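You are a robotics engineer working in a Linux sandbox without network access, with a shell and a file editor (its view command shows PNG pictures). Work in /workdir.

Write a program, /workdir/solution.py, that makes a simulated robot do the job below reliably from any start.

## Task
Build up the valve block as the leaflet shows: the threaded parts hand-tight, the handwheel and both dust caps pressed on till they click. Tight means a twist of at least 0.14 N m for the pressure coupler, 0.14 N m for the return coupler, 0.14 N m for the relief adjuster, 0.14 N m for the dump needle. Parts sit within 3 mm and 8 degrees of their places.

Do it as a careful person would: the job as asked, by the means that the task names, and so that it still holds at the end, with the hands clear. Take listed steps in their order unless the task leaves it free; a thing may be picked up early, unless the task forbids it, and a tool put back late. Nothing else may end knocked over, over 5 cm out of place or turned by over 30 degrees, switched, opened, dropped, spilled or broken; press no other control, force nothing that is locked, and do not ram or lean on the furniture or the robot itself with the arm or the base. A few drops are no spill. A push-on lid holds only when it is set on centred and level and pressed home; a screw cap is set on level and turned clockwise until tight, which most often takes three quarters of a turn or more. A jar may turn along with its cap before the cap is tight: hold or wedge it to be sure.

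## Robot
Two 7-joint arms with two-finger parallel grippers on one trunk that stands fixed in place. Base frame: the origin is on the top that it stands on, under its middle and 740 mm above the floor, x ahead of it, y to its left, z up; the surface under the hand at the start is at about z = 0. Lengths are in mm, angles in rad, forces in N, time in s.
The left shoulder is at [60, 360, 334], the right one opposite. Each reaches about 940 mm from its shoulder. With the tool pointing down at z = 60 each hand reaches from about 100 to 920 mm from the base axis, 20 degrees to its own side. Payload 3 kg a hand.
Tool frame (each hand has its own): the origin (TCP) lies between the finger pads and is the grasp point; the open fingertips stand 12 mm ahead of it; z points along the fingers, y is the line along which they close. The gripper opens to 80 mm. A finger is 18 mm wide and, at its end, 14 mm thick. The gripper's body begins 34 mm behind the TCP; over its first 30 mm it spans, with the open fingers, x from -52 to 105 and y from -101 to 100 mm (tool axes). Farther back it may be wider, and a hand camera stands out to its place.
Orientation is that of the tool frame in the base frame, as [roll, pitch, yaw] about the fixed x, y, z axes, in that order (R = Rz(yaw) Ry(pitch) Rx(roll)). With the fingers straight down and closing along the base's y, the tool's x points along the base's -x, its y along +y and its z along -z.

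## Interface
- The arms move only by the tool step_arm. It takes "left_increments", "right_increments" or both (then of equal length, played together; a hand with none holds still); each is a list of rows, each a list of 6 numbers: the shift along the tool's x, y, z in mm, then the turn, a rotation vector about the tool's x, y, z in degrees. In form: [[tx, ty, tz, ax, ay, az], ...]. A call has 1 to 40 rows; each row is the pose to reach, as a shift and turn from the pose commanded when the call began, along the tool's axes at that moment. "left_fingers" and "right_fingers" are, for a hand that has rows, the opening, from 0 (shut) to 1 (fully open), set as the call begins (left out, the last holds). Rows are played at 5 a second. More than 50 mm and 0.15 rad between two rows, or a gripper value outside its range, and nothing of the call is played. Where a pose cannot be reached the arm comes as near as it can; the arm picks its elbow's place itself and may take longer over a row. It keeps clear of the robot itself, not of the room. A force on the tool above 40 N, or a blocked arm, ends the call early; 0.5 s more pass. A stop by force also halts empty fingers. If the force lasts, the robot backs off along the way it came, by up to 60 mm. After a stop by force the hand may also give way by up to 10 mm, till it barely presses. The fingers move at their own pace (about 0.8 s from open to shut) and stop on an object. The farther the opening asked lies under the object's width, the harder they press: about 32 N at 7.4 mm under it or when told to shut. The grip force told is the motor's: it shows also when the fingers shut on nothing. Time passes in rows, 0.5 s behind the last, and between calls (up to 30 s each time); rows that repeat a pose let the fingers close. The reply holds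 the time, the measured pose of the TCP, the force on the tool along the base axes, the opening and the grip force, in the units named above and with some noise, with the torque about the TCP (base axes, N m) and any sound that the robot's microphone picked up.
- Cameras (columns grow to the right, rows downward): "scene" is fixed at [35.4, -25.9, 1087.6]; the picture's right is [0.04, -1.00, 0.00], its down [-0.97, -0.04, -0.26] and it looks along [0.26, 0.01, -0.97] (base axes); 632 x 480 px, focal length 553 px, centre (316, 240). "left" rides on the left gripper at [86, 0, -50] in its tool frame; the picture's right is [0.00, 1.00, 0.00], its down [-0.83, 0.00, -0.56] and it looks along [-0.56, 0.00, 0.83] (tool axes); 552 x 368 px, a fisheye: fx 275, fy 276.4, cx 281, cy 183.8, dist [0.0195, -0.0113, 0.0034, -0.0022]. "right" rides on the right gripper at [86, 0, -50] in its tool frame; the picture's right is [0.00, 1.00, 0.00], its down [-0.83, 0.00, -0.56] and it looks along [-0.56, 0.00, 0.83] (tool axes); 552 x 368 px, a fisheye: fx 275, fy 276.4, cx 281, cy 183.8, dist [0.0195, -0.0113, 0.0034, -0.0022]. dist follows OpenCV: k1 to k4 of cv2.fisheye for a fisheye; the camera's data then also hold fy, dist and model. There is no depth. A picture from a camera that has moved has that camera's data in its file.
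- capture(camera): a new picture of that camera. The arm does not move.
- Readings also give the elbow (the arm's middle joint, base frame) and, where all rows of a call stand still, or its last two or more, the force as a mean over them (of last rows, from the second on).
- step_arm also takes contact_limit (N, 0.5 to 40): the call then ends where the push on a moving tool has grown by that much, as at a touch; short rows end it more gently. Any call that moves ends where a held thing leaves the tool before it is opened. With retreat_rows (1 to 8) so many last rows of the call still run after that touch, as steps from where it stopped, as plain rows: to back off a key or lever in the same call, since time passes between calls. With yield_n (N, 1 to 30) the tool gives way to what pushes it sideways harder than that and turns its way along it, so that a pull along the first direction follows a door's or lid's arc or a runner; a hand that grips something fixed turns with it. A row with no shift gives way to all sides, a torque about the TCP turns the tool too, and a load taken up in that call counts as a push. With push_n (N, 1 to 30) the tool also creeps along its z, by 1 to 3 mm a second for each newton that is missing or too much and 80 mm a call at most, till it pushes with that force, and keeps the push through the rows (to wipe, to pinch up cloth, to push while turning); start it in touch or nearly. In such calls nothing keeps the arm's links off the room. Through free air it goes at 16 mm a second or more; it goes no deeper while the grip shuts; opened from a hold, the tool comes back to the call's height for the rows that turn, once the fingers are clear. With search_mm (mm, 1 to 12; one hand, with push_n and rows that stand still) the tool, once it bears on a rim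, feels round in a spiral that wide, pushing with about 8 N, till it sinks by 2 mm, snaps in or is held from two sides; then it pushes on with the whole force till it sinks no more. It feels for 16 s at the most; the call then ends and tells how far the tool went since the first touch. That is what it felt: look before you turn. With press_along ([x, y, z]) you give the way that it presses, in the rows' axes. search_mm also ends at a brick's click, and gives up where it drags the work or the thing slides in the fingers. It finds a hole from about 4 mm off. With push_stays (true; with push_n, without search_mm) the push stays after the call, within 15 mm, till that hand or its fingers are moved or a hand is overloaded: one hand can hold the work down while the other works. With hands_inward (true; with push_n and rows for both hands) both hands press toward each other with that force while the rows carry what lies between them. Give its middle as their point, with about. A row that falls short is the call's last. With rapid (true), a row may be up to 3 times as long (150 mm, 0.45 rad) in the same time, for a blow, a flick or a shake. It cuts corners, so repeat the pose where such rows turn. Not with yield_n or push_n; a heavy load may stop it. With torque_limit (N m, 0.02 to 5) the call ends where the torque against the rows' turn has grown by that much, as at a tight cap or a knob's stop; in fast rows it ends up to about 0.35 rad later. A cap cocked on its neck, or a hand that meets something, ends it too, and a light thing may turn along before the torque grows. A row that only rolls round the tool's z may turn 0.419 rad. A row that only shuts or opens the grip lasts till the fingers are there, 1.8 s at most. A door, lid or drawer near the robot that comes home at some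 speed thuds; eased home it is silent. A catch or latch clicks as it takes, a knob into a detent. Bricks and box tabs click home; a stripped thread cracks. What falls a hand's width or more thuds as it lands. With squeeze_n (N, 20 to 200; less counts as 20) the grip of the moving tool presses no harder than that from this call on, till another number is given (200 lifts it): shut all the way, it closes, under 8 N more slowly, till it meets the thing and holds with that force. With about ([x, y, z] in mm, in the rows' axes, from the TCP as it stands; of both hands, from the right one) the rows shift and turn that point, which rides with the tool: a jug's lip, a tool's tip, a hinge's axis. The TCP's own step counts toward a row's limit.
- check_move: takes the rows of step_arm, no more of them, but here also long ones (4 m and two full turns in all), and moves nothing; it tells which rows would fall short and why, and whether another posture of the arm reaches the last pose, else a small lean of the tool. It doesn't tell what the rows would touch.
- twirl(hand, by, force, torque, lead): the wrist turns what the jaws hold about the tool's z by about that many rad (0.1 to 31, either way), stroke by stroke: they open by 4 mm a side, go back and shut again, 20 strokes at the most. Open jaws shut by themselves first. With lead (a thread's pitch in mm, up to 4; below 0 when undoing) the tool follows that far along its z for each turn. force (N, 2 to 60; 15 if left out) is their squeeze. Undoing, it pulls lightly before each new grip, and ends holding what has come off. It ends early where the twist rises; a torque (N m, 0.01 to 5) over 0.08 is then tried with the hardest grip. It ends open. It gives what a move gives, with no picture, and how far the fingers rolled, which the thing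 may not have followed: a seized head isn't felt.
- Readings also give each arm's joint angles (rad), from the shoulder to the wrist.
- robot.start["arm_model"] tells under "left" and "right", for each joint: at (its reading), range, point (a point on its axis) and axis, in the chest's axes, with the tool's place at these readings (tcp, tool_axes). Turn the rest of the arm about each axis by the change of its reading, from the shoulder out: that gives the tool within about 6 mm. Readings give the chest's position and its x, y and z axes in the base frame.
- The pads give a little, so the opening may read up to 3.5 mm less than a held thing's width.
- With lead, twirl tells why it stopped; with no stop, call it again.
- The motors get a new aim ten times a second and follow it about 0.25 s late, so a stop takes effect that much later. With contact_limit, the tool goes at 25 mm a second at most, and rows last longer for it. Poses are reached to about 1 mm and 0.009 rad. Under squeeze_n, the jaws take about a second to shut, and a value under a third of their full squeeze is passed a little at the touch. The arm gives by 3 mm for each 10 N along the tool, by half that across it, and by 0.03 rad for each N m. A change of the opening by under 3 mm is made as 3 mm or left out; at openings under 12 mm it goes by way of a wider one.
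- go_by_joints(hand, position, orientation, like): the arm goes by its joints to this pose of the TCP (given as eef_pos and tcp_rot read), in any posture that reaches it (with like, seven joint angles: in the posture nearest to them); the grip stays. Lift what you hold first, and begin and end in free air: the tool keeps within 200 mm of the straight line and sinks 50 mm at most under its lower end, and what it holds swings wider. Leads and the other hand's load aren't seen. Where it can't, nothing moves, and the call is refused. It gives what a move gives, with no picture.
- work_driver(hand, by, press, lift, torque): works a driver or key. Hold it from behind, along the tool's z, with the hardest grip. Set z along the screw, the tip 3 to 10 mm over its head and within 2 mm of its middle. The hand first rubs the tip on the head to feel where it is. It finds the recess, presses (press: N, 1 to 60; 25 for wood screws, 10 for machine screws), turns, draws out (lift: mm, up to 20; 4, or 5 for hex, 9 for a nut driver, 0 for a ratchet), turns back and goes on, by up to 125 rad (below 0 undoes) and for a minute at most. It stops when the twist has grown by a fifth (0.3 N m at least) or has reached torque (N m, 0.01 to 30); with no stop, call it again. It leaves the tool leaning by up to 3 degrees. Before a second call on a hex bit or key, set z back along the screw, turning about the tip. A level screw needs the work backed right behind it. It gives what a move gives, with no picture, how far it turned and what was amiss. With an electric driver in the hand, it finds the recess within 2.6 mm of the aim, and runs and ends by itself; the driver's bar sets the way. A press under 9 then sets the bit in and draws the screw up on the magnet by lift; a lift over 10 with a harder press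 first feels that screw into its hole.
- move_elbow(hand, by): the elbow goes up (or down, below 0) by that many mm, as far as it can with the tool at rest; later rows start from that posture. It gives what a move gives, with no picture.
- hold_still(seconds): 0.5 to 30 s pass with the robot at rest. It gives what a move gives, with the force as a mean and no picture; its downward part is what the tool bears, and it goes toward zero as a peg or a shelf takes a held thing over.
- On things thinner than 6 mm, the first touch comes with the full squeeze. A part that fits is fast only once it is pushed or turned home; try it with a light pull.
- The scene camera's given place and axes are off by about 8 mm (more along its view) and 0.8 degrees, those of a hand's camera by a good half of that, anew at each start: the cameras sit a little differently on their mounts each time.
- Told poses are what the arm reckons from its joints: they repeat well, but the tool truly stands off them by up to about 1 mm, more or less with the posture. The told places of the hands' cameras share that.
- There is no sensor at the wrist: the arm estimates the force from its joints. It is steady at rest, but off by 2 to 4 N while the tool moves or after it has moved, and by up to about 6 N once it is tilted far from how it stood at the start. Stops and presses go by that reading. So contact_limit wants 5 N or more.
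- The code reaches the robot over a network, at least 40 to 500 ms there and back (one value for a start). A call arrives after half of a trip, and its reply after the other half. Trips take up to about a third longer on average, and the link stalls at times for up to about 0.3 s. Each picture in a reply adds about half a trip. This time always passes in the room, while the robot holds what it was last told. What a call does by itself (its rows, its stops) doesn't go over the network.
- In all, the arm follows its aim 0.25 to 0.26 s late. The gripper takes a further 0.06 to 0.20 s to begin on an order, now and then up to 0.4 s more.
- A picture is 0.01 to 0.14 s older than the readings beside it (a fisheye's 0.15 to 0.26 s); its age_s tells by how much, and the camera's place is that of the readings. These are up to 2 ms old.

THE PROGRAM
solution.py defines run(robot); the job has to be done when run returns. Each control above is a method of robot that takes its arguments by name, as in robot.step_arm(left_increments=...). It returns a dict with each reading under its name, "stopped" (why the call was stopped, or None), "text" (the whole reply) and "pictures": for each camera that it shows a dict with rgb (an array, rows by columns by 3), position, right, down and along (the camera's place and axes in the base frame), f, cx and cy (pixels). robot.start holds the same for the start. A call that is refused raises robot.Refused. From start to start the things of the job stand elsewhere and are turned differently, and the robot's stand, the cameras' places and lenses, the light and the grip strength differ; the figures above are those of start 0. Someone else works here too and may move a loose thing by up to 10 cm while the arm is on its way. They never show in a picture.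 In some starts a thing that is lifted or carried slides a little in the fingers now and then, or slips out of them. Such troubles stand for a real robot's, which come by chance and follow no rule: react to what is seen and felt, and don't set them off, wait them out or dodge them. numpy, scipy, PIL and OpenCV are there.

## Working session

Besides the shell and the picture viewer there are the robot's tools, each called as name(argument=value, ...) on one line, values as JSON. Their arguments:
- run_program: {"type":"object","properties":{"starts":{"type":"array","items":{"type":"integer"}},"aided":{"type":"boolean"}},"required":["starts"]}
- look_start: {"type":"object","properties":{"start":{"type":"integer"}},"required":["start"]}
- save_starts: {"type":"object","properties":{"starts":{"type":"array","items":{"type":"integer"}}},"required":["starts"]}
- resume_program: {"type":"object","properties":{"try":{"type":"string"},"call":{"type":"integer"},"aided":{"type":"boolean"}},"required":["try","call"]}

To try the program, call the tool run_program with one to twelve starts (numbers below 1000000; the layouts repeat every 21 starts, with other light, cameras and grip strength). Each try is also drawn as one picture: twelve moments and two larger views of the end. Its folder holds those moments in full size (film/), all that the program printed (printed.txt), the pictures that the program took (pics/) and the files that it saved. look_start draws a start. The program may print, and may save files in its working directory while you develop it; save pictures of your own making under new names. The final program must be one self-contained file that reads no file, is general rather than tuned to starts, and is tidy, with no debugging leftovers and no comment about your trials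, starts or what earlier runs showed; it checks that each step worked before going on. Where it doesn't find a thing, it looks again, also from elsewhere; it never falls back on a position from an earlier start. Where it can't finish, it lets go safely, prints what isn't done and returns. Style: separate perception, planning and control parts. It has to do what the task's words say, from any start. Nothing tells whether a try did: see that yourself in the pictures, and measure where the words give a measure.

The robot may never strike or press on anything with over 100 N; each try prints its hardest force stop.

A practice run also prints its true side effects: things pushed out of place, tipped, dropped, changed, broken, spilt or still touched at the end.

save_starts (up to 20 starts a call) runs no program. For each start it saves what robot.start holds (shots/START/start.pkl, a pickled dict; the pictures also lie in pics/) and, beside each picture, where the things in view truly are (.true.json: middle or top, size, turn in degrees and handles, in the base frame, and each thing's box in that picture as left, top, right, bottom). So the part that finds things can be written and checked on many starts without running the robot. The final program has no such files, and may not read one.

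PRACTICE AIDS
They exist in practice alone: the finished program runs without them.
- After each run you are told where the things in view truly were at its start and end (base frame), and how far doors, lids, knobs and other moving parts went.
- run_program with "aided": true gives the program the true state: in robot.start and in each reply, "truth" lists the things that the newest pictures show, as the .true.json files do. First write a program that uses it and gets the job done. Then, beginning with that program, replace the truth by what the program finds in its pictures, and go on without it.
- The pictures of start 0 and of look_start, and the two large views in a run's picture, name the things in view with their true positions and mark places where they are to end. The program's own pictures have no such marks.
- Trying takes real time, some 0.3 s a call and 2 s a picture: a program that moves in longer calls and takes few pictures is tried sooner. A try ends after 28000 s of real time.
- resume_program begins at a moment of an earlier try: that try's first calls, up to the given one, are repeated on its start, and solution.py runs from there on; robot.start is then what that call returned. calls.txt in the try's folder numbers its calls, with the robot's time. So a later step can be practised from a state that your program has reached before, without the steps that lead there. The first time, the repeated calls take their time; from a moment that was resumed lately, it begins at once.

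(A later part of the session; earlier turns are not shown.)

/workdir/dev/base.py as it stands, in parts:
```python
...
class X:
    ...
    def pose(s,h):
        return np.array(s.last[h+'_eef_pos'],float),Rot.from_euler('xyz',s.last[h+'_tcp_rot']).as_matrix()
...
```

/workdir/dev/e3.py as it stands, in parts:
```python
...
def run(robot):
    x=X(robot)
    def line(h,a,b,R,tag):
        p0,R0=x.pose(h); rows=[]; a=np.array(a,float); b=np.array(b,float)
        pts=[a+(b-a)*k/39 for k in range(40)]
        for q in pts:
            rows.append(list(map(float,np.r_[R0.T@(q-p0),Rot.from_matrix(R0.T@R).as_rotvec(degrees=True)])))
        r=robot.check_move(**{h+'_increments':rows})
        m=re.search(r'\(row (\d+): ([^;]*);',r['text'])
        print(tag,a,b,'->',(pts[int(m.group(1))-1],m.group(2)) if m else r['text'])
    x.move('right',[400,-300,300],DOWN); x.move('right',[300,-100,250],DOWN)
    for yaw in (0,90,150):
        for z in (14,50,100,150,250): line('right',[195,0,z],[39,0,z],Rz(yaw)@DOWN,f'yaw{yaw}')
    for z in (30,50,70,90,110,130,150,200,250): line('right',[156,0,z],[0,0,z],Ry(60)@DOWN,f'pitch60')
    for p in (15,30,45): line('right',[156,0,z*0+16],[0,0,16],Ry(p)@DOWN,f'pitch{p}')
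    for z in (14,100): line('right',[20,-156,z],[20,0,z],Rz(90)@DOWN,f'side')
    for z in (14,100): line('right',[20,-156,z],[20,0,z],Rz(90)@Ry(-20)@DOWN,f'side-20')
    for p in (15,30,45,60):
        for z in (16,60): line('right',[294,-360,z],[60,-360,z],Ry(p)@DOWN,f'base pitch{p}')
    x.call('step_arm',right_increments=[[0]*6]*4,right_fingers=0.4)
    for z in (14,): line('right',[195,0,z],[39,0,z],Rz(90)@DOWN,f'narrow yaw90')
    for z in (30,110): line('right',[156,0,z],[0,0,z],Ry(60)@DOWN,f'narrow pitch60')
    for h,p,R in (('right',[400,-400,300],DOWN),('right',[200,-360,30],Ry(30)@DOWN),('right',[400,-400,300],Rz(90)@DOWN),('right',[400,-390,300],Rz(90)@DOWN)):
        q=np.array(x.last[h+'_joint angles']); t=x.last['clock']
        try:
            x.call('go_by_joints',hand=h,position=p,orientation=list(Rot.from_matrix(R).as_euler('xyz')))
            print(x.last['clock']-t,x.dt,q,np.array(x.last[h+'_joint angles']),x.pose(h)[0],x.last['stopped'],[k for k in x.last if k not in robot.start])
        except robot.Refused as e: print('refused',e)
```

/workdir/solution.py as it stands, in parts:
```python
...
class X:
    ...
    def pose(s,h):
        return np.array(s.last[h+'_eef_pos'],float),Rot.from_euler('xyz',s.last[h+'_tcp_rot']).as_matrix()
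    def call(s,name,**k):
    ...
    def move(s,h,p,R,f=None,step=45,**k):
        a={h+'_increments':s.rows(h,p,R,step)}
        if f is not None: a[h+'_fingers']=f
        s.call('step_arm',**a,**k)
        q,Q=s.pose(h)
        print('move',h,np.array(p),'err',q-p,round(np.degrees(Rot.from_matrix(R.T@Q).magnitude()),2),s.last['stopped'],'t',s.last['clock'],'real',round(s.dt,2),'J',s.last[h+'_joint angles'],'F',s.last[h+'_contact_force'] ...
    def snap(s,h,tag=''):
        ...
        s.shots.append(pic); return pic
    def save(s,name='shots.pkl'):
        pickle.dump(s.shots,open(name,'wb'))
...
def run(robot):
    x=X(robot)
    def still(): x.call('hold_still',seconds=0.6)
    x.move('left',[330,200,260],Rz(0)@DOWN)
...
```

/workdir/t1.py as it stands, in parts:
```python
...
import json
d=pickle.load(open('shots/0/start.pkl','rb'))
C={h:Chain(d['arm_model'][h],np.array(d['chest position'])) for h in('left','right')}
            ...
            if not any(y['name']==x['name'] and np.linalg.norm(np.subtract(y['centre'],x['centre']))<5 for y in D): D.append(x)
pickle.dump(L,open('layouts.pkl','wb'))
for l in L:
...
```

View /workdir/v/a.png

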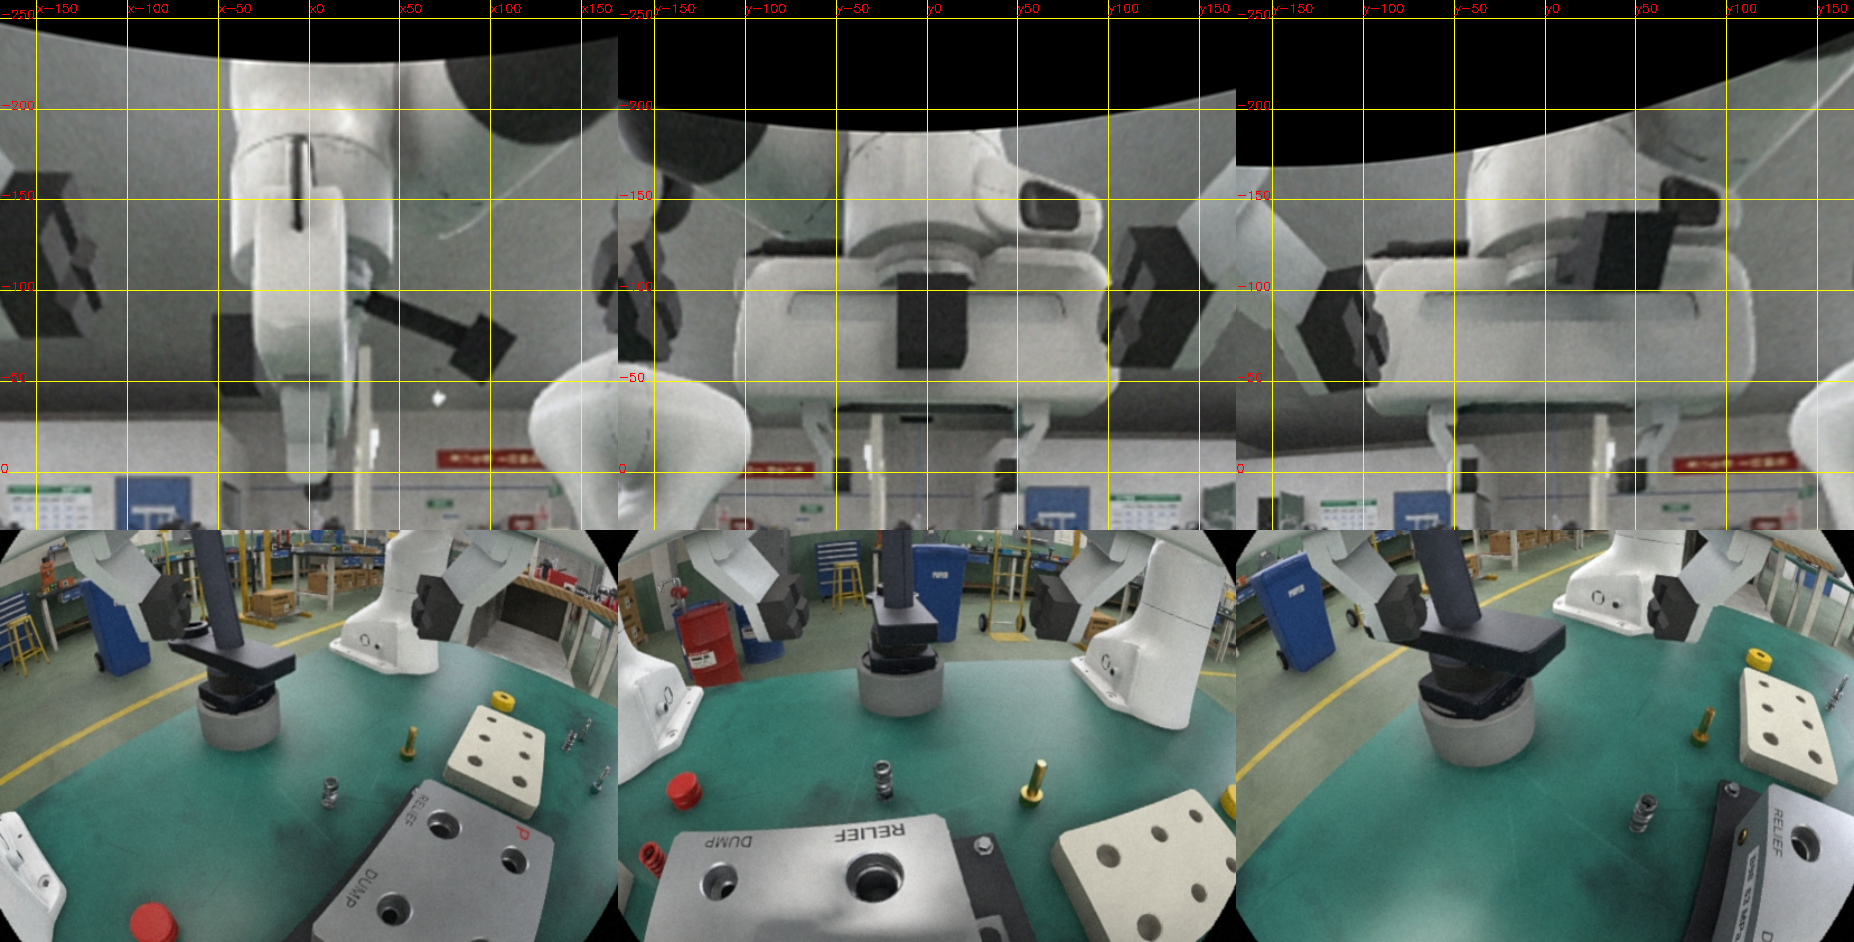

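```bash
cd /workdir; mkdir -p src; cat > src/00_head.py <<'E'
"""Builds up the valve block as its leaflet shows.

Layout of this file: geometry and the catalogue of parts, perception, planning, control, the job.
Lengths are in mm, in the robot's base frame unless a name says otherwise; angles in degrees,
joint angles in rad.
"""
from dataclasses import dataclass, field

import cv2
import numpy as np
from scipy import ndimage
from scipy.optimize import least_squares
from scipy.sparse.csgraph import dijkstra
from scipy.spatial.transform import Rotation

HANDS = ("left", "right")
UP = np.array([0.0, 0.0, 1.0])
DOWN = np.diag([-1.0, 1.0, -1.0])            # fingers down, hand camera on the robot's side
RANDOM = np.random.default_rng(0)


class Trouble(Exception):
    """A step did not work out; the message says which and how."""


# ======================================================================================
# Geometry
# ======================================================================================

def turn(axis, degrees):
    return Rotation.from_euler(axis, degrees, degrees=True).as_matrix()


def unit(v):
    v = np.asarray(v, float)
    return v / np.maximum(np.linalg.norm(v, axis=-1, keepdims=True), 1e-9)


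def nearest_rotation(matrix):
    u, _, vt = np.linalg.svd(matrix)
    return u @ vt


def frame_along(axis):
    """A rotation whose third column is this axis, and whose second column is level."""
    side = np.cross(UP, axis)
    side = unit(side) if np.linalg.norm(side) > 1e-4 else np.array([0.0, 1.0, 0.0])
    return np.column_stack([np.cross(side, axis), side, axis])


def angle_between(a, b):
    return float(np.degrees(np.arccos(np.clip(unit(a) @ unit(b), -1, 1))))


@dataclass
class Pose:
    p: np.ndarray
    R: np.ndarray

    def __matmul__(self, other):
        return Pose(self.p + self.R @ other.p, self.R @ other.R)

    def apply(self, points):
        return np.asarray(points, float) @ self.R.T + self.p

    def inverse(self):
        return Pose(-self.R.T @ self.p, self.R.T)

    def shifted(self, by):
        return Pose(self.p + by, self.R)

    @property
    def z(self):
        return self.R[:, 2]


@dataclass
class Solid:
    """A box with rounded upright edges; with the largest rounding it is a cylinder."""
    pose: Pose
    half: tuple
    rounding: float = 0.0


def box(frame, low, high, rounding=0.0):
    low, high = np.array(low, float), np.array(high, float)
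    return Solid(Pose(frame.apply((low + high) / 2), frame.R), tuple((high - low) / 2), rounding)


def cylinder(frame, radius, low, high):
    return box(frame, (-radius, -radius, low), (radius, radius, high), radius)


def level(x, y, z=0.0, yaw=0.0):
    return Pose(np.array([x, y, z], float), turn("z", yaw))


def distance_to(solids, points):
    """Signed distance from each point to the nearest of the solids."""
    nearest = np.full(points.shape[:-1], np.inf)
    for solid in solids:
        local = np.abs((points - solid.pose.p) @ solid.pose.R) - solid.half
        x, y, z = local[..., 0] + solid.rounding, local[..., 1] + solid.rounding, local[..., 2]
        flat = np.hypot(np.maximum(x, 0), np.maximum(y, 0)) + np.minimum(np.maximum(x, y), 0) - solid.rounding
        gap = np.hypot(np.maximum(flat, 0), np.maximum(z, 0)) + np.minimum(np.maximum(flat, z), 0)
        nearest = np.minimum(nearest, gap)
    return nearest


E
cat > src/40_kin.py <<'E'
# ======================================================================================
# Planning: the robot's body
# ======================================================================================

def rod(start, end, radius, count):
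    """A row of spheres, each as x, y, z, radius."""
    return np.c_[np.linspace(start, end, count), np.full(count, radius)]


LINK_A = (0, 0, 0, 82.5, -82.5, 0, 88)       # modified Denavit-Hartenberg figures of an arm
LINK_D = (0, 0, 316, 0, 384, 0, 0)
LINK_TWIST = (0, -90, 90, 90, -90, 90, 90)
JOINT_SIGN = {"left": (-1, 1, -1, -1, -1, -1, -1), "right": (1, 1, 1, -1, 1, -1, 1)}
JOINT_ZERO = (0, 0, 0, 0, 0, np.pi, 0)
TOOL_LENGTH = 207.0
LINK_SPHERES = (
    np.r_[rod((0, -75, 0), (0, -30, 0), 58, 2), rod((0, -15, -65), (0, 0, -170), 58, 3)],
    np.r_[rod((0, 0, 30), (0, 0, 75), 58, 2), rod((0, -65, 15), (0, -170, 0), 58, 3)],
    np.r_[rod((0, 0, -110), (30, 10, -50), 58, 2), rod((82, 20, 0), (82, 60, 0), 55, 2)],
    np.r_[rod((0, 0, 20), (0, 0, 60), 55, 2), rod((-50, 50, 10), (-82, 95, 0), 58, 2)],
    np.r_[rod((0, 0, -230), (0, 35, -185), 56, 2), rod((0, 75, -145), (0, 95, -55), 36, 4),
          rod((0, 45, 0), (0, 80, 0), 52, 2)],
    np.r_[[(0, 0, 0, 50)], rod((85, -10, 0), (85, 38, 0), 48, 2)],
    rod((0, 0, 45), (0, 0, 72), 47, 2),
)
HAND_SPHERES = np.r_[
    rod((0, -86, -50), (0, 86, -50), 17, 11), rod((0, -80, -68), (0, 80, -68), 24, 8),
    rod((0, -78, -88), (0, 78, -88), 25, 7), rod((-38, 0, -57), (-38, 0, -74), 19, 2),
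    rod((0, -65, -130), (0, 65, -130), 28, 2), rod((35, 0, -92), (72, 0, -74), 9, 4),
    rod((93, -7, -62), (93, 7, -62), 20, 2)]
FINGER_SPHERES = np.array([(-3, 7, 5, 7), (3, 7, 5, 7), (-3, 7, -3, 7), (3, 7, -3, 7),
                           (0, 14, -14, 10), (0, 18, -27, 11)], float)
FINGERTIP = 12.0                             # how far the fingertips stand ahead of the TCP
ARM_MARGIN, HAND_MARGIN = 8.0, 3.0


def gripper_spheres(width):
    """The hand and its fingers at this opening, in the tool frame."""
    finger = FINGER_SPHERES + (0, width / 2, 0, 0)
    return np.r_[HAND_SPHERES + (0, 0, 0, HAND_MARGIN), finger, finger * (1, -1, 1, 1)]


class Chain:
    """Kinematics of one arm, for many postures at once."""

    def __init__(self, hand, start):
        model = start["arm_model"][hand]
        self.sign = np.array(JOINT_SIGN[hand])
        self.low, self.high = np.array(model["range"]).T
        self.shoulder = np.array(model["point"][0]) + start["chest position"]
        self.twists = [turn("x", twist) for twist in LINK_TWIST]
        self.tool_turn = np.eye(3)
        self.tool_turn = self.frames([model["at"]])[1][0, 7].T @ nearest_rotation(np.array(model["tool_axes"]).T)

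    def frames(self, postures):
        """Origins and axes of the seven links and of the tool."""
        angles = np.asarray(postures, float) * self.sign + JOINT_ZERO
        count = len(angles)
        origins, axes = np.empty((count, 8, 3)), np.empty((count, 8, 3, 3))
        p, R = np.tile(self.shoulder, (count, 1)), np.tile(np.eye(3), (count, 1, 1))
        for j in range(7):
            R = (R.reshape(-1, 3) @ self.twists[j]).reshape(-1, 3, 3)
            p = p + LINK_A[j] * R[..., 0] + LINK_D[j] * R[..., 2]
            c, s = np.cos(angles[:, j, None]), np.sin(angles[:, j, None])
            R = np.stack([c * R[..., 0] + s * R[..., 1], c * R[..., 1] - s * R[..., 0], R[..., 2]], -1)
            origins[:, j], axes[:, j] = p, R
        origins[:, 7], axes[:, 7] = p + TOOL_LENGTH * R[..., 2], R @ self.tool_turn
        return origins, axes

    def tool(self, posture):
        origins, axes = self.frames([posture])
        return Pose(origins[0, 7], axes[0, 7])

    def spheres(self, postures, tool_spheres):
        """Centres (per posture), radii and link numbers of the spheres that cover arm and tool."""
        origins, axes = self.frames(postures)
        groups = [s + (0, 0, 0, ARM_MARGIN) for s in LINK_SPHERES] + [tool_spheres]
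        centres = [origins[:, j, None] + s[:, :3] @ axes[:, j].transpose(0, 2, 1) for j, s in enumerate(groups)]
        links = np.concatenate([np.full(len(s), j) for j, s in enumerate(groups)])
        return np.concatenate(centres, 1), np.concatenate(groups)[:, 3], links

    def room(self, postures):
        """How far the joint nearest to its end is from it."""
        return np.minimum(postures - self.low, self.high - postures).min(-1)

    def solve(self, p, R, seeds, steps=40, centring=0.3):
        """Postures near the seeds that bring the tool to these poses, and which of them do."""
        q = np.array(seeds, float)
        low, high = self.low + 0.03, self.high - 0.03
        for step in range(steps):
            origins, axes = self.frames(q)
            miss = np.c_[(p - origins[:, 7]) / 300,
                         Rotation.from_matrix(R @ axes[:, 7].transpose(0, 2, 1)).as_rotvec()]
            pivots = axes[:, :7, :, 2] * self.sign[:, None]
            jacobian = np.concatenate([np.cross(pivots, origins[:, 7:] - origins[:, :7]) / 300, pivots], 2)
            urge = np.clip(low + 0.5 - q, 0, None) - np.clip(q - high + 0.5, 0, None)
            urge *= centring * (step < steps - 6)
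            free = np.ones_like(q)
            for _ in range(2):
                jt = jacobian * free[..., None]
                j = jt.transpose(0, 2, 1)
                pull = np.linalg.solve(j @ jt + 1e-3 * np.eye(6), miss[..., None] - j @ urge[..., None])
                change = urge * free + (jt @ pull)[..., 0]
                free *= ~(((q <= low) & (change < 0)) | ((q >= high) & (change > 0)))
            change *= np.minimum(1, 0.5 / (np.abs(change).max(1, keepdims=True) + 1e-9))
            q = np.clip(q + change, low, high)
        return q, np.linalg.norm(miss, axis=1) < 0.003

    def seeds(self, points):
        """Random postures that face these points roughly, elbow up."""
        towards = np.asarray(points) - self.shoulder
        count = len(towards)
        q = RANDOM.uniform((-0.7, -0.3, -0.7, 1.8, -2.6, -0.2, -3.3), (0.7, 0.8, 0.7, 2.9, 2.6, 1.3, 1.8), (count, 7))
        q[:, 0] += self.sign[0] * np.arctan2(towards[:, 1], towards[:, 0])
        q[:, 4] *= RANDOM.choice([0.2, 1.0], count)
        return np.clip(q, self.low + 0.1, self.high - 0.1)


def foot_solids(shoulder):
    """The fixed foot of an arm."""
    foot = level(shoulder[0], shoulder[1])
    return [cylinder(foot, 73, 0, 45), cylinder(foot, 66, 0, 90), cylinder(foot, 59, 0, 145),
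            box(foot, (-155, -97, 0), (25, 97, 16), 25), box(foot, (-145, -76, 0), (10, 76, 80), 25),
            box(foot, (-105, -62, 0), (0, 62, 120), 25)]


def mast_solids():
    """The camera mast between the arms."""
    foot = level(8, 0)
    return [cylinder(foot, 52, 0, 52), cylinder(foot, 40, 0, 100), box(foot, (-105, -28, 96), (72, 28, 117)),
            cylinder(Pose(foot.p + 117 * UP, turn("y", -13)), 18, 0, 900)]


class Space:
    """Where one arm may be: clear of the bench, the solids, the other arm and itself."""

    def __init__(self, chain, tool_spheres, solids, other_arm):
        self.chain, self.tool_spheres, self.solids, self.other_arm = chain, tool_spheres, solids, other_arm

    def tool_clearance(self, p, R):
        centres = p[:, None] + self.tool_spheres[:, :3] @ R.transpose(0, 2, 1)
        return (self._gaps(centres) - self.tool_spheres[:, 3]).min(1)

    def clearance(self, postures):
        centres, radii, links = self.chain.spheres(postures, self.tool_spheres)
        outer, wrist, inner = links >= 2, links >= 4, links <= 1
        forearm = np.flatnonzero(links == 4)[:5]
        other, other_radii = self.other_arm
        return np.min([
            (self._gaps(centres[:, outer]) - radii[outer]).min(1),
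            self._between(centres[:, wrist], radii[wrist], centres[:, inner], radii[inner] - ARM_MARGIN),
            self._between(centres[:, links == 7], radii[links == 7], centres[:, forearm], radii[forearm] - 20),
            self._between(centres[:, outer], radii[outer], other[None], other_radii)], 0)

    def _gaps(self, centres):
        bounds = np.minimum(centres[..., 0] + 330, 1000 - np.abs(centres[..., 1]))
        return np.minimum(np.minimum(distance_to(self.solids, centres), centres[..., 2]), bounds)

    @staticmethod
    def _between(a, a_radii, b, b_radii):
        squares = (a * a).sum(-1)[:, :, None] + (b * b).sum(-1)[:, None] - 2 * a @ b.transpose(0, 2, 1)
        return (np.sqrt(np.maximum(squares, 0)) - a_radii[:, None] - b_radii).min((1, 2))

    def route(self, start, goal, margin):
        """Postures from start to goal with straight, clear joint moves between them, or None."""
        ends = np.array([start, goal])
        end_gaps = np.minimum(self.clearance(ends) - 1, margin)

        def needed(postures):
            away = np.abs(postures[:, None] - ends).max(-1)
            return np.minimum((end_gaps + 40 * away).min(1), margin)

        def clear(a, b):
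            postures = np.linspace(a, b, int(np.abs(b - a).max() / 0.035) + 2)
            return (self.clearance(postures) >= needed(postures)).all()

        if clear(start, goal):
            return [goal]
        for count, spread in ((150, 0.35), (400, 0.7)):
            along = np.clip(RANDOM.uniform(-0.3, 1.3, (count, 1)), 0, 1)
            nodes = start + along * (goal - start) + RANDOM.normal(0, spread, (count, 7)) * RANDOM.random((count, 1))
            nodes = np.clip(nodes, self.chain.low + 0.06, self.chain.high - 0.06)
            nodes = np.r_[ends, nodes[self.clearance(nodes) >= needed(nodes)]]
            cost = np.linalg.norm((nodes[:, None] - nodes) * (1, 1.3, 1, 1, 0.6, 0.6, 0.4), axis=2) + 0.2
            checked = set()
            for _ in range(300):
                before = dijkstra(cost, indices=0, return_predecessors=True)[1]
                if before[1] < 0:
                    break
                path = [1]
                while path[0] != 0:
                    path.insert(0, before[path[0]])
                for a, b in zip(path, path[1:]):
                    if (a, b) not in checked and not clear(nodes[a], nodes[b]):
                        cost[a, b] = cost[b, a] = 0
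                        break
                    checked.add((a, b))
                else:
                    return list(nodes[path[1:]])
        return None


E
cat > t2.py <<'E'
import pickle,time,sys
exec(open('src/00_head.py').read()); exec(open('src/40_kin.py').read())
np.set_printoptions(precision=2,suppress=True,linewidth=200)
d=pickle.load(open('shots/0/start.pkl','rb')); L=pickle.load(open('layouts.pkl','rb'))
C={h:Chain(h,d) for h in HANDS}
if __name__=='__main__':
  print(C['right'].tool([0.279, -0.56, 0.4, 2.489, 0.22, 1.187, 0.539]).p,C['left'].tool([0.188, -0.611, 0.492, 2.791, 0.342, 0.941, 1.614]), C['left'].tool_turn, C['right'].tool_turn)
  PARK={'left':np.array([-1.0,-0.3,0,1.9,0,1.5,0]),'right':np.array([-1.0,-0.3,0,1.9,0,1.5,0])}
  print(C['left'].tool(PARK['left']).p)
  GH={'check poppet':36,'relief poppet':36,'check spring':28,'relief spring':28,'pressure coupler':50,'return coupler':44,'relief adjuster':30,'dump needle':42,'pressure dust cap':15,'return dust cap':17,'dump handwheel':15}
  for l in L:
    T=L[l]; lf=[x for x in T if x['name']=='leaflet'][0]
    b=[x for x in T if 'board' in x['name']][0]; bc=np.array(b['centre'][:2])+[0,235 if 'coup' in b['name'] else -235]
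    fixed=mast_solids()+foot_solids(C['left'].shoulder)+foot_solids(C['right'].shoulder)
    fixed+=[box(level(*bc),(-57,-72,0),(57,72,60)),box(level(*bc),(-72,-115,0),(72,115,14)),box(level(*bc),(-15,-92,0),(15,92,35)),box(level(bc[0],bc[1]+235),(-55,-85,0),(55,85,20)),box(level(bc[0],bc[1]-235),(-62,-75,0),(62,75,24))]
    F=level(*lf['centre'][:2],0,lf['yaw']+90)@Pose(np.array([-96.,0,0]),turn('y',27))
    fixed.append(box(F,(0,-212,0),(120,212,300)))
    P=[x for x in T if x['name'] in GH]
    for x in P:
        if x['tilt']: continue
        sol=fixed+[cylinder(level(*y['centre'][:2]),y['size'][0]/2,0,y['foot_top_z'][1]) for y in P if np.linalg.norm(np.subtract(y['centre'],x['centre']))>5]
        p=np.array([*x['centre'][:2],x['foot_top_z'][0]+GH[x['name']]]); res=[]; t=time.time()
        for pitches in ((0,),(-25,-15,15,30,45,55)):
          for h in HANDS:
            o=HANDS[1-HANDS.index(h)]; c,r,_=C[o].spheres([PARK[o]],gripper_spheres(80))
            sp=Space(C[h],gripper_spheres(x['size'][0]+18),sol,(c[0],r))
            Y=[(y,pt) for y in range(-180,180,15) for pt in pitches]
            R=np.array([turn('z',y)@turn('y',pt)@DOWN for y,pt in Y]); pp=np.array([[p[0],p[1],max(p[2],2+12*np.cos(np.radians(pt))+9*abs(np.sin(np.radians(pt))))] for y,pt in Y])
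            ok=np.flatnonzero(sp.tool_clearance(pp,R)>0)
            if not len(ok): continue
            i=np.repeat(ok,8); q,g=C[h].solve(pp[i],R[i],C[h].seeds(pp[i])); i,q=i[g],q[g]
            if not len(i): continue
            cl=sp.clearance(q); i,q=i[cl>0],q[cl>0]
            if not len(i): continue
            q2,g=C[h].solve(pp[i]-R[i][:,:,2]*55,R[i],q,10,0)
            g&=(sp.clearance(q2)>0)&(C[h].room(q2)>0.06)&(C[h].room(q)>0.06)&(np.abs(q2-q).max(1)<0.6)
            if g.any(): res.append((h,sorted(set(Y[k] for k in i[g]),key=lambda a:abs(a[1]))))
          if res: break
        if not res or res[0][1][0][1]!=0: print(l,x['name'],p,round(time.time()-t,1),[(h,len(a),a[:3]) for h,a in res])
E
time python3 t2.py
```

```text
[ 349.78 -100.34  364.96] Pose(p=array([330.38, 150.53, 260.41]), R=array([[-0.34, -0.94, -0.01],
       [-0.94,  0.34,  0.  ],
       [-0.  ,  0.01, -1.  ]])) [[-1.  0. -0.]
 [-0. -1. -0.]
 [-0. -0.  1.]] [[-1. -0. -0.]
 [ 0. -1.  0.]
 [-0.  0.  1.]]
[313.07 753.78 528.26]
0 relief adjuster [ 212. -446.   30.] 0.5 [('left', 6, [(-135, -15), (-120, -15), (30, 30)]), ('right', 35, [(-120, -15), (-60, 15), (-135, 15)])]
0 pressure dust cap [ 146. -213.   15.] 0.5 [('left', 33, [(-60, -15), (-45, -15), (-120, -15)]), ('right', 15, [(-60, -15), (-75, -15), (-45, -15)])]
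1 check spring [264.  50.  38.] 0.0 []
1 relief poppet [107. -31.  36.] 0.1 [('left', 7, [(105, -25), (-60, 45), (-75, 45)]), ('right', 5, [(105, -25), (-60, 45), (-45, 45)])]
1 return dust cap [ 176. -231.   17.] 0.6 [('left', 47, [(-60, -15), (-135, -15), (-45, -15)]), ('right', 25, [(-45, -15), (-120, -15), (105, 15)])]
2 return coupler [ 228. -323.   44.] 0.7 [('left', 51, [(-120, -15), (-60, 15), (30, 15)]), ('right', 33, [(-60, 15), (120, -15), (-45, 15)])]
3 check spring [131.   2.  28.] 0.2 [('left', 28, [(-135, -15), (135, -15), (-180, -15)]), ('right', 28, [(-135, -15), (135, -15), (-180, -15)])]
3 pressure coupler [ 150. -224.   50.] 0.5 [('left', 44, [(-60, -15), (-135, -15), (-45, -15)]), ('right', 17, [(-60, -15), (-45, -15), (-75, -15)])]
3 return coupler [ 192. -439.   44.] 0.3 [('left', 6, [(-150, -15), (-135, -25), (-150, -25)]), ('right', 20, [(-60, 15), (30, 15), (120, -15)])]
3 dump needle [ 189. -540.   42.] 0.7 [('right', 61, [(30, -15), (-135, -15), (-150, 15)])]
4 relief spring [268. 343.  28.] 1.0 [('left', 65, [(-120, -15), (-60, 15), (105, 15)]), ('right', 45, [(-60, 15), (120, -15), (135, -15)])]
4 pressure dust cap [412. -60.  15.] 0.1 [('left', 3, [(-30, 15), (-30, 30), (-15, 30)]), ('right', 3, [(-30, 15), (-30, 30), (-15, 30)])]
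4 return dust cap [ 240. -440.   17.] 0.5 [('left', 8, [(-135, -15), (-90, -15), (75, 15)]), ('right', 32, [(-135, -15), (-60, 15), (-135, 15)])]
4 check spring [ 99. -42.  28.] 0.1 [('left', 8, [(30, 45), (15, 45), (-60, 55)]), ('right', 6, [(30, 45), (15, 45), (45, 55)])]
4 dump handwheel [94. 61. 15.] 0.2 [('left', 15, [(-165, -15), (-150, -15), (-180, -15)]), ('right', 15, [(-165, -15), (-150, -15), (-180, -25)])]
5 relief spring [198. 366.  28.] 0.2 [('left', 8, [(-135, -15), (-120, -15), (165, -15)]), ('right', 1, [(-30, 45)])]
6 check spring [187. 425.  28.] 0.3 [('left', 29, [(-135, -15), (-30, 15), (-105, -15)]), ('right', 1, [(-45, 55)])]
6 return dust cap [ 159. -421.   17.] 0.2 [('left', 4, [(-165, -25), (15, 30), (15, 45)]), ('right', 11, [(150, -15), (135, -15), (120, -15)])]
7 pressure coupler [ 148. -210.   50.] 0.7 [('left', 66, [(-60, -15), (-135, -15), (-45, -15)]), ('right', 34, [(-60, -15), (-45, -15), (-45, 15)])]
7 relief adjuster [ 169. -287.   30.] 0.2 [('left', 12, [(-120, -15), (165, -15), (-105, -15)]), ('right', 8, [(-120, -15), (165, -15), (75, 15)])]
8 check spring [194. 298.  28.] 0.3 [('left', 19, [(-60, 15), (120, -15), (30, 15)]), ('right', 25, [(-60, 15), (120, -15), (135, -15)])]
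8 relief poppet [115. 219.  36.] 0.4 [('left', 28, [(-120, 15), (60, -15), (-30, 15)]), ('right', 50, [(120, -15), (-45, 15), (-120, 15)])]
9 check poppet [ 60. -81.  36.] 0.2 [('left', 25, [(120, -15), (135, -15), (75, -15)]), ('right', 15, [(90, -15), (135, -15), (120, -15)])]
9 dump needle [  50. -580.   42.] 0.6 [('right', 43, [(-60, 15), (-30, -15), (-180, -15)])]
9 pressure coupler [ 126. -234.   50.] 0.3 [('left', 25, [(-60, -15), (-135, -15), (-120, -15)]), ('right', 12, [(-60, -15), (-75, -15), (-165, -15)])]
10 check poppet [77. 35. 36.] 0.1 [('left', 10, [(0, 45), (-15, 45), (45, 45)]), ('right', 12, [(0, 45), (-15, 45), (45, 45)])]
11 check poppet [247. 387.  36.] 0.7 [('left', 51, [(-60, -15), (-120, -15), (-60, 15)]), ('right', 19, [(-60, 15), (-90, 15), (-75, 15)])]
11 check poppet [355.  67.  46.] 0.0 []
11 relief spring [176. 242.  28.] 0.5 [('left', 25, [(30, 15), (120, -15), (-120, 15)]), ('right', 45, [(-60, 15), (120, -15), (-45, 15)])]
11 pressure dust cap [ 57. -85.  15.] 0.2 [('left', 19, [(120, -15), (135, -15), (150, -15)]), ('right', 12, [(90, -15), (120, -15), (105, -15)])]
12 check spring [185. 229.  28.] 0.8 [('left', 56, [(-135, -15), (-150, 15), (-120, -15)]), ('right', 67, [(30, -15), (-150, 15), (-60, 15)])]
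12 relief spring [ 75. -57.  28.] 0.1 [('left', 3, [(165, -25), (150, -25), (15, 45)]), ('right', 3, [(165, -25), (150, -25), (15, 45)])]
13 check poppet [ 135. -211.   36.] 0.3 [('left', 21, [(-60, -15), (-45, -15), (-120, -15)]), ('right', 7, [(-60, -15), (-45, -15), (-75, -15)])]
13 relief spring [106.  36.  28.] 0.1 [('left', 7, [(-30, 30), (75, 45), (-30, 45)]), ('right', 8, [(-30, 30), (75, 45), (-30, 45)])]
13 pressure dust cap [  16. -504.   15.] 0.2 [('right', 14, [(90, -15), (60, -15), (120, -15)])]
13 return dust cap [ 126. -464.   17.] 0.1 [('right', 8, [(90, -15), (135, -15), (165, -15)])]
14 check poppet [230. 282.  36.] 0.8 [('left', 50, [(-135, -15), (-120, -15), (30, 15)]), ('right', 52, [(-60, 15), (120, -15), (-120, 15)])]
14 pressure coupler [ 258. -445.   50.] 0.7 [('left', 22, [(-120, -15), (105, 15), (-105, -15)]), ('right', 48, [(-135, -15), (-120, -15), (-135, 15)])]
14 return coupler [ 168. -284.   44.] 0.3 [('left', 35, [(-135, -15), (-120, -15), (-105, -15)]), ('right', 20, [(-135, -15), (-120, -15), (-105, -15)])]
14 return dust cap [ 134. -496.   17.] 0.3 [('right', 27, [(-120, 15), (135, -15), (60, -15)])]
15 pressure dust cap [ 174. -280.   15.] 0.2 [('left', 5, [(75, 15), (-15, 15), (-105, -15)]), ('right', 4, [(75, 15), (-105, -15), (165, -15)])]
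16 dump needle [ 174. -271.   42.] 0.3 [('left', 36, [(-135, -15), (-120, -15), (-105, -15)]), ('right', 17, [(-135, -15), (-165, -15), (-120, -15)])]
16 pressure dust cap [ 184. -352.   15.] 0.2 [('left', 2, [(150, -15), (165, -15)]), ('right', 2, [(135, -15), (165, -15)])]
16 return dust cap [ 200. -435.   17.] 0.3 [('left', 4, [(-150, -15), (-135, -15), (30, 30)]), ('right', 27, [(-135, -15), (-60, 15), (30, 15)])]
17 check spring [176. 256.  28.] 0.4 [('left', 28, [(30, 15), (120, -15), (135, -15)]), ('right', 43, [(-60, 15), (120, -15), (135, -15)])]
17 relief spring [193. 295.  28.] 0.3 [('left', 27, [(-60, 15), (30, 15), (120, -15)]), ('right', 28, [(-60, 15), (120, -15), (135, -15)])]
17 dump handwheel [ 95. -26.  15.] 0.0 []
18 check spring [132. 214.  28.] 0.4 [('left', 25, [(-135, 15), (120, -15), (45, -15)]), ('right', 43, [(-60, 15), (-135, 15), (120, -15)])]
18 check poppet [356.  21.  46.] 0.0 []
18 relief adjuster [ 207. -369.   30.] 0.2 [('left', 14, [(30, 15), (-135, -15), (150, -15)]), ('right', 13, [(30, 15), (-135, -15), (150, -15)])]
18 dump needle [ 259. -423.   42.] 0.7 [('left', 19, [(-135, -15), (-120, -15), (30, 15)]), ('right', 40, [(-135, -15), (-120, -15), (-135, 15)])]
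19 pressure dust cap [ 181. -247.   15.] 0.1 []
20 check poppet [187. 448.  36.] 0.3 [('left', 31, [(105, 15), (-30, 15), (60, 15)])]
20 return dust cap [88.  3. 17.] 0.0 []
real	0m48.808s
user	0m47.972s
sys	0m0.783s
```

```bash
cd /workdir; cat > dev/rig0.py <<'E'
import pickle,time
np.set_printoptions(precision=2,suppress=True,linewidth=200)
PARK=np.array([-1.0,-0.3,0,1.9,0,1.5,0])
def other(h): return HANDS[1-HANDS.index(h)]
class Rig:
    def __init__(s,robot):
        s.robot=robot; s.now=robot.start; s.chain={h:Chain(h,robot.start) for h in HANDS}
        s.aim={h:s.pose(h) for h in HANDS}; s.shots=[]; s.truth={}
        s.fixed=mast_solids()+foot_solids(s.chain['left'].shoulder)+foot_solids(s.chain['right'].shoulder)
    def pose(s,h): return Pose(np.array(s.now[h+'_eef_pos'],float),Rotation.from_euler('xyz',s.now[h+'_tcp_rot']).as_matrix())
    def q(s,h): return np.array(s.now[h+'_joint angles'])
    def call(s,name,**k):
        s.now=getattr(s.robot,name)(**k); return s.now
    def extra(s): return {k:v for k,v in s.now.items() if (k not in s.robot.start or k=='stopped') and 'joints allow' not in k and v is not None and k!='truth'}
    def say(s,h,tag): print(f"{s.now['clock']:6.1f} {tag}",h,s.pose(h).p,'off',s.pose(h).p-s.aim[h].p,'F',s.now[h+'_contact_force'],'M',s.now[h+'_moment'],'w',s.now[h+'_width'],s.now[h+'_gripper_force'],s.extra())
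    def space(s,h,solids,width,held=None):
        o=other(h); c,r,_=s.chain[o].spheres([s.q(o)],gripper_spheres(80))
        t=gripper_spheres(width)
        if held is not None: t=np.r_[t,held]
        return Space(s.chain[h],t,s.fixed+solids,(c[0],r))
    def travel(s,h,goal,space,pose=None):
        path=space.route(s.q(h),goal,15)
        if path is None: raise Trouble('no route')
        a=s.q(h)
        for b in path:
            n=int(np.ceil(np.abs(b-a).max()/1.6))
            for q in np.linspace(a,b,n+1)[1:]:
                T=s.chain[h].tool(q)
                if pose is not None and np.allclose(q,goal): T=pose
                s.call('go_by_joints',hand=h,position=T.p.tolist(),orientation=Rotation.from_matrix(T.R).as_euler('xyz').tolist(),like=q.tolist())
                s.aim[h]=T
                if np.abs(s.q(h)-q).max()>0.05 or s.now['stopped']: print('posture differs',q,s.q(h),s.now['stopped'])
            a=b
    def glide(s,h,T,step=20,width=None,hold=0,**k):
        A=s.aim[h]; d=A.R.T@(T.p-A.p); rv=Rotation.from_matrix(A.R.T@T.R).as_rotvec()
        n=int(max(1,np.ceil(np.linalg.norm(d)/step),np.ceil(np.linalg.norm(rv)/0.14)))
        rows=[(np.r_[d,np.degrees(rv)]*min(1,i/n)).tolist() for i in range(1,n+1+hold)]
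        k[h+'_increments']=rows
        if width is not None: k[h+'_fingers']=width/80
        s.call('step_arm',**k)
        s.aim[h]=s.pose(h) if s.now['stopped'] or 'push_n' in k else T
    def fingers(s,h,w,**k): s.glide(h,s.aim[h],width=w,**k)
    def snap(s,h,tag='',still=True):
        if still: s.call('hold_still',seconds=0.5)
        r=s.robot.capture(camera=h); pic=dict(r['pictures'][h]); pic.update(tag=tag,hand=h,truth=r.get('truth'),now={k:v for k,v in s.now.items() if k not in('truth','pictures','text')})
        s.shots.append(pic); return pic
    def save(s): pickle.dump(s.shots,open('shots.pkl','wb'))
    def options(s,h,space,poses,backs,costs,per=8):
        C=s.chain[h]; p=np.array([T.p for T in poses]); R=np.array([T.R for T in poses]); backs=np.array(backs,float)
        ok=np.flatnonzero((space.tool_clearance(p,R)>0)&(space.tool_clearance(p+backs,R)>0))
        if not len(ok): return []
        i=np.repeat(ok,per); seeds=C.seeds(p[i]); seeds[::per]=s.q(h)
        q,g=C.solve(p[i],R[i],seeds); i,q=i[g],q[g]
        if not len(i): return []
        q2,g=C.solve(p[i]+backs[i],R[i],q,10,0)
        cl=np.minimum(space.clearance(q),space.clearance(q2)); room=np.minimum(C.room(q),C.room(q2))
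        g&=(cl>0)&(room>0.06)&(np.abs(q2-q).max(1)<0.6)
        cost=np.array(costs)[i]+np.linalg.norm(q2-s.q(h),axis=1)*0.3+4*np.clip(0.35-room,0,1)+0.1*np.clip(10-cl,0,10)
        return sorted([(cost[k],h,i[k],q2[k],q[k]) for k in np.flatnonzero(g)],key=lambda a:a[0])
E
cat > dev/e5.py <<'E'
GH={'check poppet':38,'relief poppet':38,'check spring':28,'relief spring':28,'pressure coupler':52,'return coupler':48,'relief adjuster':33,'dump needle':45,'pressure dust cap':15,'return dust cap':19,'dump handwheel':15}
def run(robot):
    g=Rig(robot)
    try: job(g,robot)
    finally: g.save()
def job(g,robot):
    T=robot.start['truth']; T=T['things'] if isinstance(T,dict) else T
    lf=[x for x in T if x['name']=='leaflet'][0]
    b=[x for x in T if 'board' in x['name']][0]; bc=np.array(b['centre'][:2])+[0,235 if 'coup' in b['name'] else -235]
    fixed=[box(level(*bc),(-55,-70,0),(55,70,60)),box(level(*bc),(-70,-115,0),(70,115,10)),box(level(*bc),(-13,-92,0),(13,92,33)),box(level(bc[0],bc[1]+235),(-55,-85,0),(55,85,20)),box(level(bc[0],bc[1]-235),(-62,-75,0),(62,75,24))]
    F=level(*lf['centre'][:2],0,lf['yaw']+90)@Pose(np.array([-96.,0,0]),turn('y',27))
    fixed.append(box(F,(0,-212,0),(120,212,300)))
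    P=[dict(name=x['name'],p=np.array([*x['centre'][:2],x['foot_top_z'][0]]),r=x['size'][0]/2,h=x['size'][2]) for x in T if x['name'] in GH]
    def solids(ex=None): return fixed+[cylinder(level(*y['p']),y['r'],0,y['h']) for y in P if y is not ex]
    ports={k:np.array([bc[0]+a,bc[1]+b,60.]) for k,a,b in(('P',28,36),('T',28,-36),('R',-28,36),('D',-28,-36))}
    def park(h):
        if np.abs(g.q(h)-PARK).max()>0.1: g.travel(h,PARK,g.space(h,solids(),80))
    def pick(x,h,pitches=(0,)):
        park(other(h)); w=2*x['r']+18
        sp=g.space(h,solids(x),w)
        Y=[(y,pt) for y in range(-180,180,15) for pt in pitches]
        poses=[Pose(x['p']+UP*max(GH[x['name']],2+12*np.cos(np.radians(pt))+9*abs(np.sin(np.radians(pt)))),turn('z',y)@turn('y',pt)@DOWN) for y,pt in Y]
        _,_,i,q2,q=g.options(h,sp,poses,[-55*t.z for t in poses],[abs(pt)/15 for y,pt in Y])[0]
        G=poses[i]; print('pick',x['name'],Y[i],q2,q)
        g.fingers(h,80); g.travel(h,q2,g.space(h,solids(),80),G.shifted(-55*G.z)); g.say(h,'pre'); g.snap(h,'pre '+x['name']); g.say(h,'settled')
        g.fingers(h,w); g.glide(h,G,12); g.say(h,'at'); print(g.q(h)); g.snap(h,'at '+x['name']); g.say(h,'settled')
        g.fingers(h,0,hold=3); g.say(h,'shut'); g.glide(h,G.shifted(-55*G.z),12); g.snap(h,'held '+x['name']); g.say(h,'lifted')
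        x['in']=G.inverse()@level(*x['p']); x['pitch']=Y[i][1]; x['gz']=G.p[2]-x['p'][2]
    def bring(x,h,foot,yaws=range(-180,180,15)):
        held=np.c_[x['in'].apply(np.linspace((0,0,x['r']*.8),(0,0,x['h']-x['r']*.8),3)),np.full(3,x['r'])]
        sp=g.space(h,solids(x),2*x['r'],held)
        poses=[Pose(foot+UP*(x['gz']+12),turn('z',y)@turn('y',x['pitch'])@DOWN) for y in yaws]
        _,_,i,q2,q=g.options(h,sp,poses,[20*UP for t in poses],[abs(y)/90 for y in yaws])[0]
        g.travel(h,q2,sp,poses[i].shifted(20*UP)); G=poses[i].shifted(-12*UP)
        g.glide(h,G.shifted(8*UP),8); g.snap(h,'over '+x['name']); g.say(h,'over'); return G
    def leave(x,h,p):
        g.fingers(h,max(g.now[h+'_width']+14,18),hold=2); g.say(h,'open'); g.glide(h,g.aim[h].shifted(-60*g.aim[h].z),12); x['p']=np.array(p)
        print('   truth',[ (t['centre'],t['tilt'],t['yaw']) for t in g.snap(h,'left '+x['name'])['truth'] if t['name']==x['name']])
    N=lambda n:[x for x in P if x['name']==n]
    for x,port,h,deep in ((N('check poppet')[0],'P','left',23),(N('check poppet')[1],'T','left',23),(N('relief poppet')[0],'R','left',23),
                     (N('check spring')[0],'P','left',13),(N('check spring')[1],'T','left',13),(N('relief spring')[0],'R','left',13)):
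        pick(x,h); G=bring(x,h,ports[port]); g.glide(h,G.shifted(-deep*UP),4,contact_limit=6); g.say(h,'in'); leave(x,h,ports[port]-[0,0,x['h']])
    for x,port,h in ((N('pressure coupler')[0],'P','right'),(N('return coupler')[0],'T','right'),(N('relief adjuster')[0],'R','right'),(N('dump needle')[0],'D','right')):
        if x['name']=='relief adjuster':
            pick(x,h,(-15,15,30)); spot=np.array([450,-520,0.]); G=bring(x,h,spot); g.glide(h,G.shifted(-2*UP),3,contact_limit=5); g.say(h,'down'); leave(x,h,spot)
        pick(x,h); G=bring(x,h,ports[port],range(-45,46,15)); g.glide(h,G.shifted(-25*UP),3,contact_limit=7); g.say(h,'in'); g.snap(h,'in '+x['name']); g.say(h,'settled')
        for k in range(3):
            g.call('twirl',hand=h,by=12,force=25,torque=0.25,lead=1.5); g.say(h,'twirl'); g.aim[h]=g.pose(h)
            print('   truth',[ (t['centre'],t['tilt'],t['yaw']) for t in g.snap(h,'tw '+x['name'])['truth'] if t['name']==x['name']])
            if 'tight' in g.now['text'] or 'twist' in g.now['text']: break
        leave(x,h,ports[port]-[0,0,12])
E
cat src/00_head.py src/40_kin.py dev/rig0.py dev/e5.py > solution.py
```

```text
(no output)
```

run_program(starts=[0], aided=true)

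```text
start 0: the program crashed; ended at 67 s after 58 calls; force stops 0; side effects: vb poppet r is still touched; picture: runs/008_start0/film.png
truly, at the start (base frame, mm): check poppet middle [424.0, 314.0, 21.0], turned -2.0 degrees; check spring middle [391.0, 259.0, 16.0], turned 79.0 degrees; check poppet middle [437.0, 181.0, 21.0], turned 113.0 degrees; check spring middle [161.0, -33.0, 16.0], turned -72.0 degrees; relief poppet middle [190.0, 76.0, 21.0], turned 13.0 degrees; relief spring middle [235.0, -189.0, 26.0], turned 8.0 degrees; pressure coupler middle [331.0, -434.0, 33.0], turned -158.0 degrees; return coupler middle [362.0, -494.0, 28.0], turned 168.0 degrees; relief adjuster middle [212.0, -446.0, 19.0], turned 11.0 degrees; dump needle middle [480.0, -335.0, 28.0], turned -171.0 degrees; pressure dust cap middle [146.0, -213.0, 9.0], turned 122.0 degrees; return dust cap middle [400.0, -244.0, 12.0], turned -155.0 degrees; dump handwheel middle [269.0, 311.0, 9.0], turned -121.0 degrees; leaflet middle [577.0, -69.0, 133.0], turned -103.0 degrees; poppet board middle [290.0, 155.0, 10.0], turned -90.0 degrees; coupler board middle [290.0, -315.0, 12.0], turned -90.0 degrees
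truly, at the end (base frame, mm): check poppet middle [318.0, -116.0, 51.0], turned 84.0 degrees; check spring middle [161.0, -33.0, 16.0], turned -72.0 degrees; relief poppet middle [240.0, 56.0, 93.0], turned -7.0 degrees; relief spring middle [235.0, -189.0, 26.0], turned 8.0 degrees; pressure coupler middle [331.0, -434.0, 33.0], turned -158.0 degrees; return coupler middle [362.0, -494.0, 28.0], turned 168.0 degrees; relief adjuster middle [212.0, -446.0, 19.0], turned 11.0 degrees; dump needle middle [480.0, -335.0, 28.0], turned -171.0 degrees; pressure dust cap middle [146.0, -213.0, 9.0], turned 122.0 degrees; return dust cap middle [400.0, -244.0, 12.0], turned -155.0 degrees; dump handwheel middle [269.0, 311.0, 9.0], turned -121.0 degrees; poppet board middle [290.0, 155.0, 10.0], turned -90.0 degrees; leaflet middle [577.0, -69.0, 133.0], turned -103.0 degrees; coupler board middle [290.0, -315.0, 12.0], turned -90.0 degrees
  0.6   2.46  2.72 -0.45  1.61] [ 0.87  0.44  0.4   2.45  2.59 -0.32  1.76]
  55.3 pre left [190.4  75.4  93.1] off [ 0.4 -0.6  0.1] F [0.2, -0.5, 0.0] M [0.18, 0.15, 0.01] w 79.8 0.0 {}
  56.4 settled left [189.9  75.5  93. ] off [-0.1 -0.5  0. ] F [-0.3, -0.6, 0.1] M [0.19, 0.08, -0.06] w 79.8 0.1 {'left_mean force': [-0.35, -0.62, 0.06], 'right_mean force': [1.27, 0.24, -1.21]}
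  59.4 at left [190.  76.  38.] off [0. 0. 0.] F [-0.3, -0.6, 1.0] M [0.1, 0.06, 0.1] w 35.2 0.0 {}
[ 0.83  0.45  0.45  2.46  2.53 -0.33  1.83]
  60.5 settled left [190.1  76.1  38.3] off [0.1 0.1 0.3] F [-0.3, -0.6, 0.8] M [0.09, 0.07, 0.11] w 35.2 0.1 {'left_mean force': [-0.27, -0.51, 0.91], 'right_mean force': [1.24, 0.29, -1.23]}
  62.3 shut left [190.1  76.1  38.3] off [0.1 0.1 0.3] F [-0.4, -0.4, 1.0] M [0.08, 0.07, 0.11] w 8.2 32.9 {'left_mean force': [-0.28, -0.46, 0.96], 'right_mean force': [1.25, 0.3, -1.22]}
  65.0 lifted left [189.8  76.   92.9] off [-0.2  0.  -0.1] F [0.3, 0.0, -0.5] M [-0.05, 0.17, -0.09] w 8.2 32.4 {'left_mean force': [0.23, -0.04, -0.6], 'right_mean force': [1.25, 0.28, -1.2]}
Traceback (most recent call last):
  File "solution.py", line 374, in run
    try: job(g,robot)
         ~~~^^^^^^^^^
  File "solution.py", line 412, in job
    pick(x,h); G=bring(x,h,ports[port]); g.glide(h,G.shifted(-deep*UP),4,contact_limit=6); g.say(h,'in'); leave(x,h,ports[port]-[0,0,x['h']])
                 ~~~~~^^^^^^^^^^^^^^^^^
  File "solution.py", line 404, in bring
    g.travel(h,q2,sp,poses[i].shifted(20*UP)); G=poses[i].shifted(-12*UP)
    ~~~~~~~~^^^^^^^^^^^^^^^^^^^^^^^^^^^^^^^^^
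  File "solution.py", line 341, in travel
    s.call('go_by_joints',hand=h,position=T.p.tolist(),orientation=Rotation.from_matrix(T.R).as_euler('xyz').tolist(),like=q.tolist())
    ~~~~~~^^^^^^^^^^^^^^^^^^^^^^^^^^^^^^^^^^^^^^^^^^^^^^^^^^^^^^^^^^^^^^^^^^^^^^^^^^^^^^^^^^^^^^^^^^^^^^^^^^^^^^^^^^^^^^^^^^^^^^^^^^^^
  File "solution.py", line 324, in call
    s.now=getattr(s.robot,name)(**k); return s.now
          ~~~~~~~~~~~~~~~~~~~~~^^^^^
Refused: it found no way there; nothing moved
```

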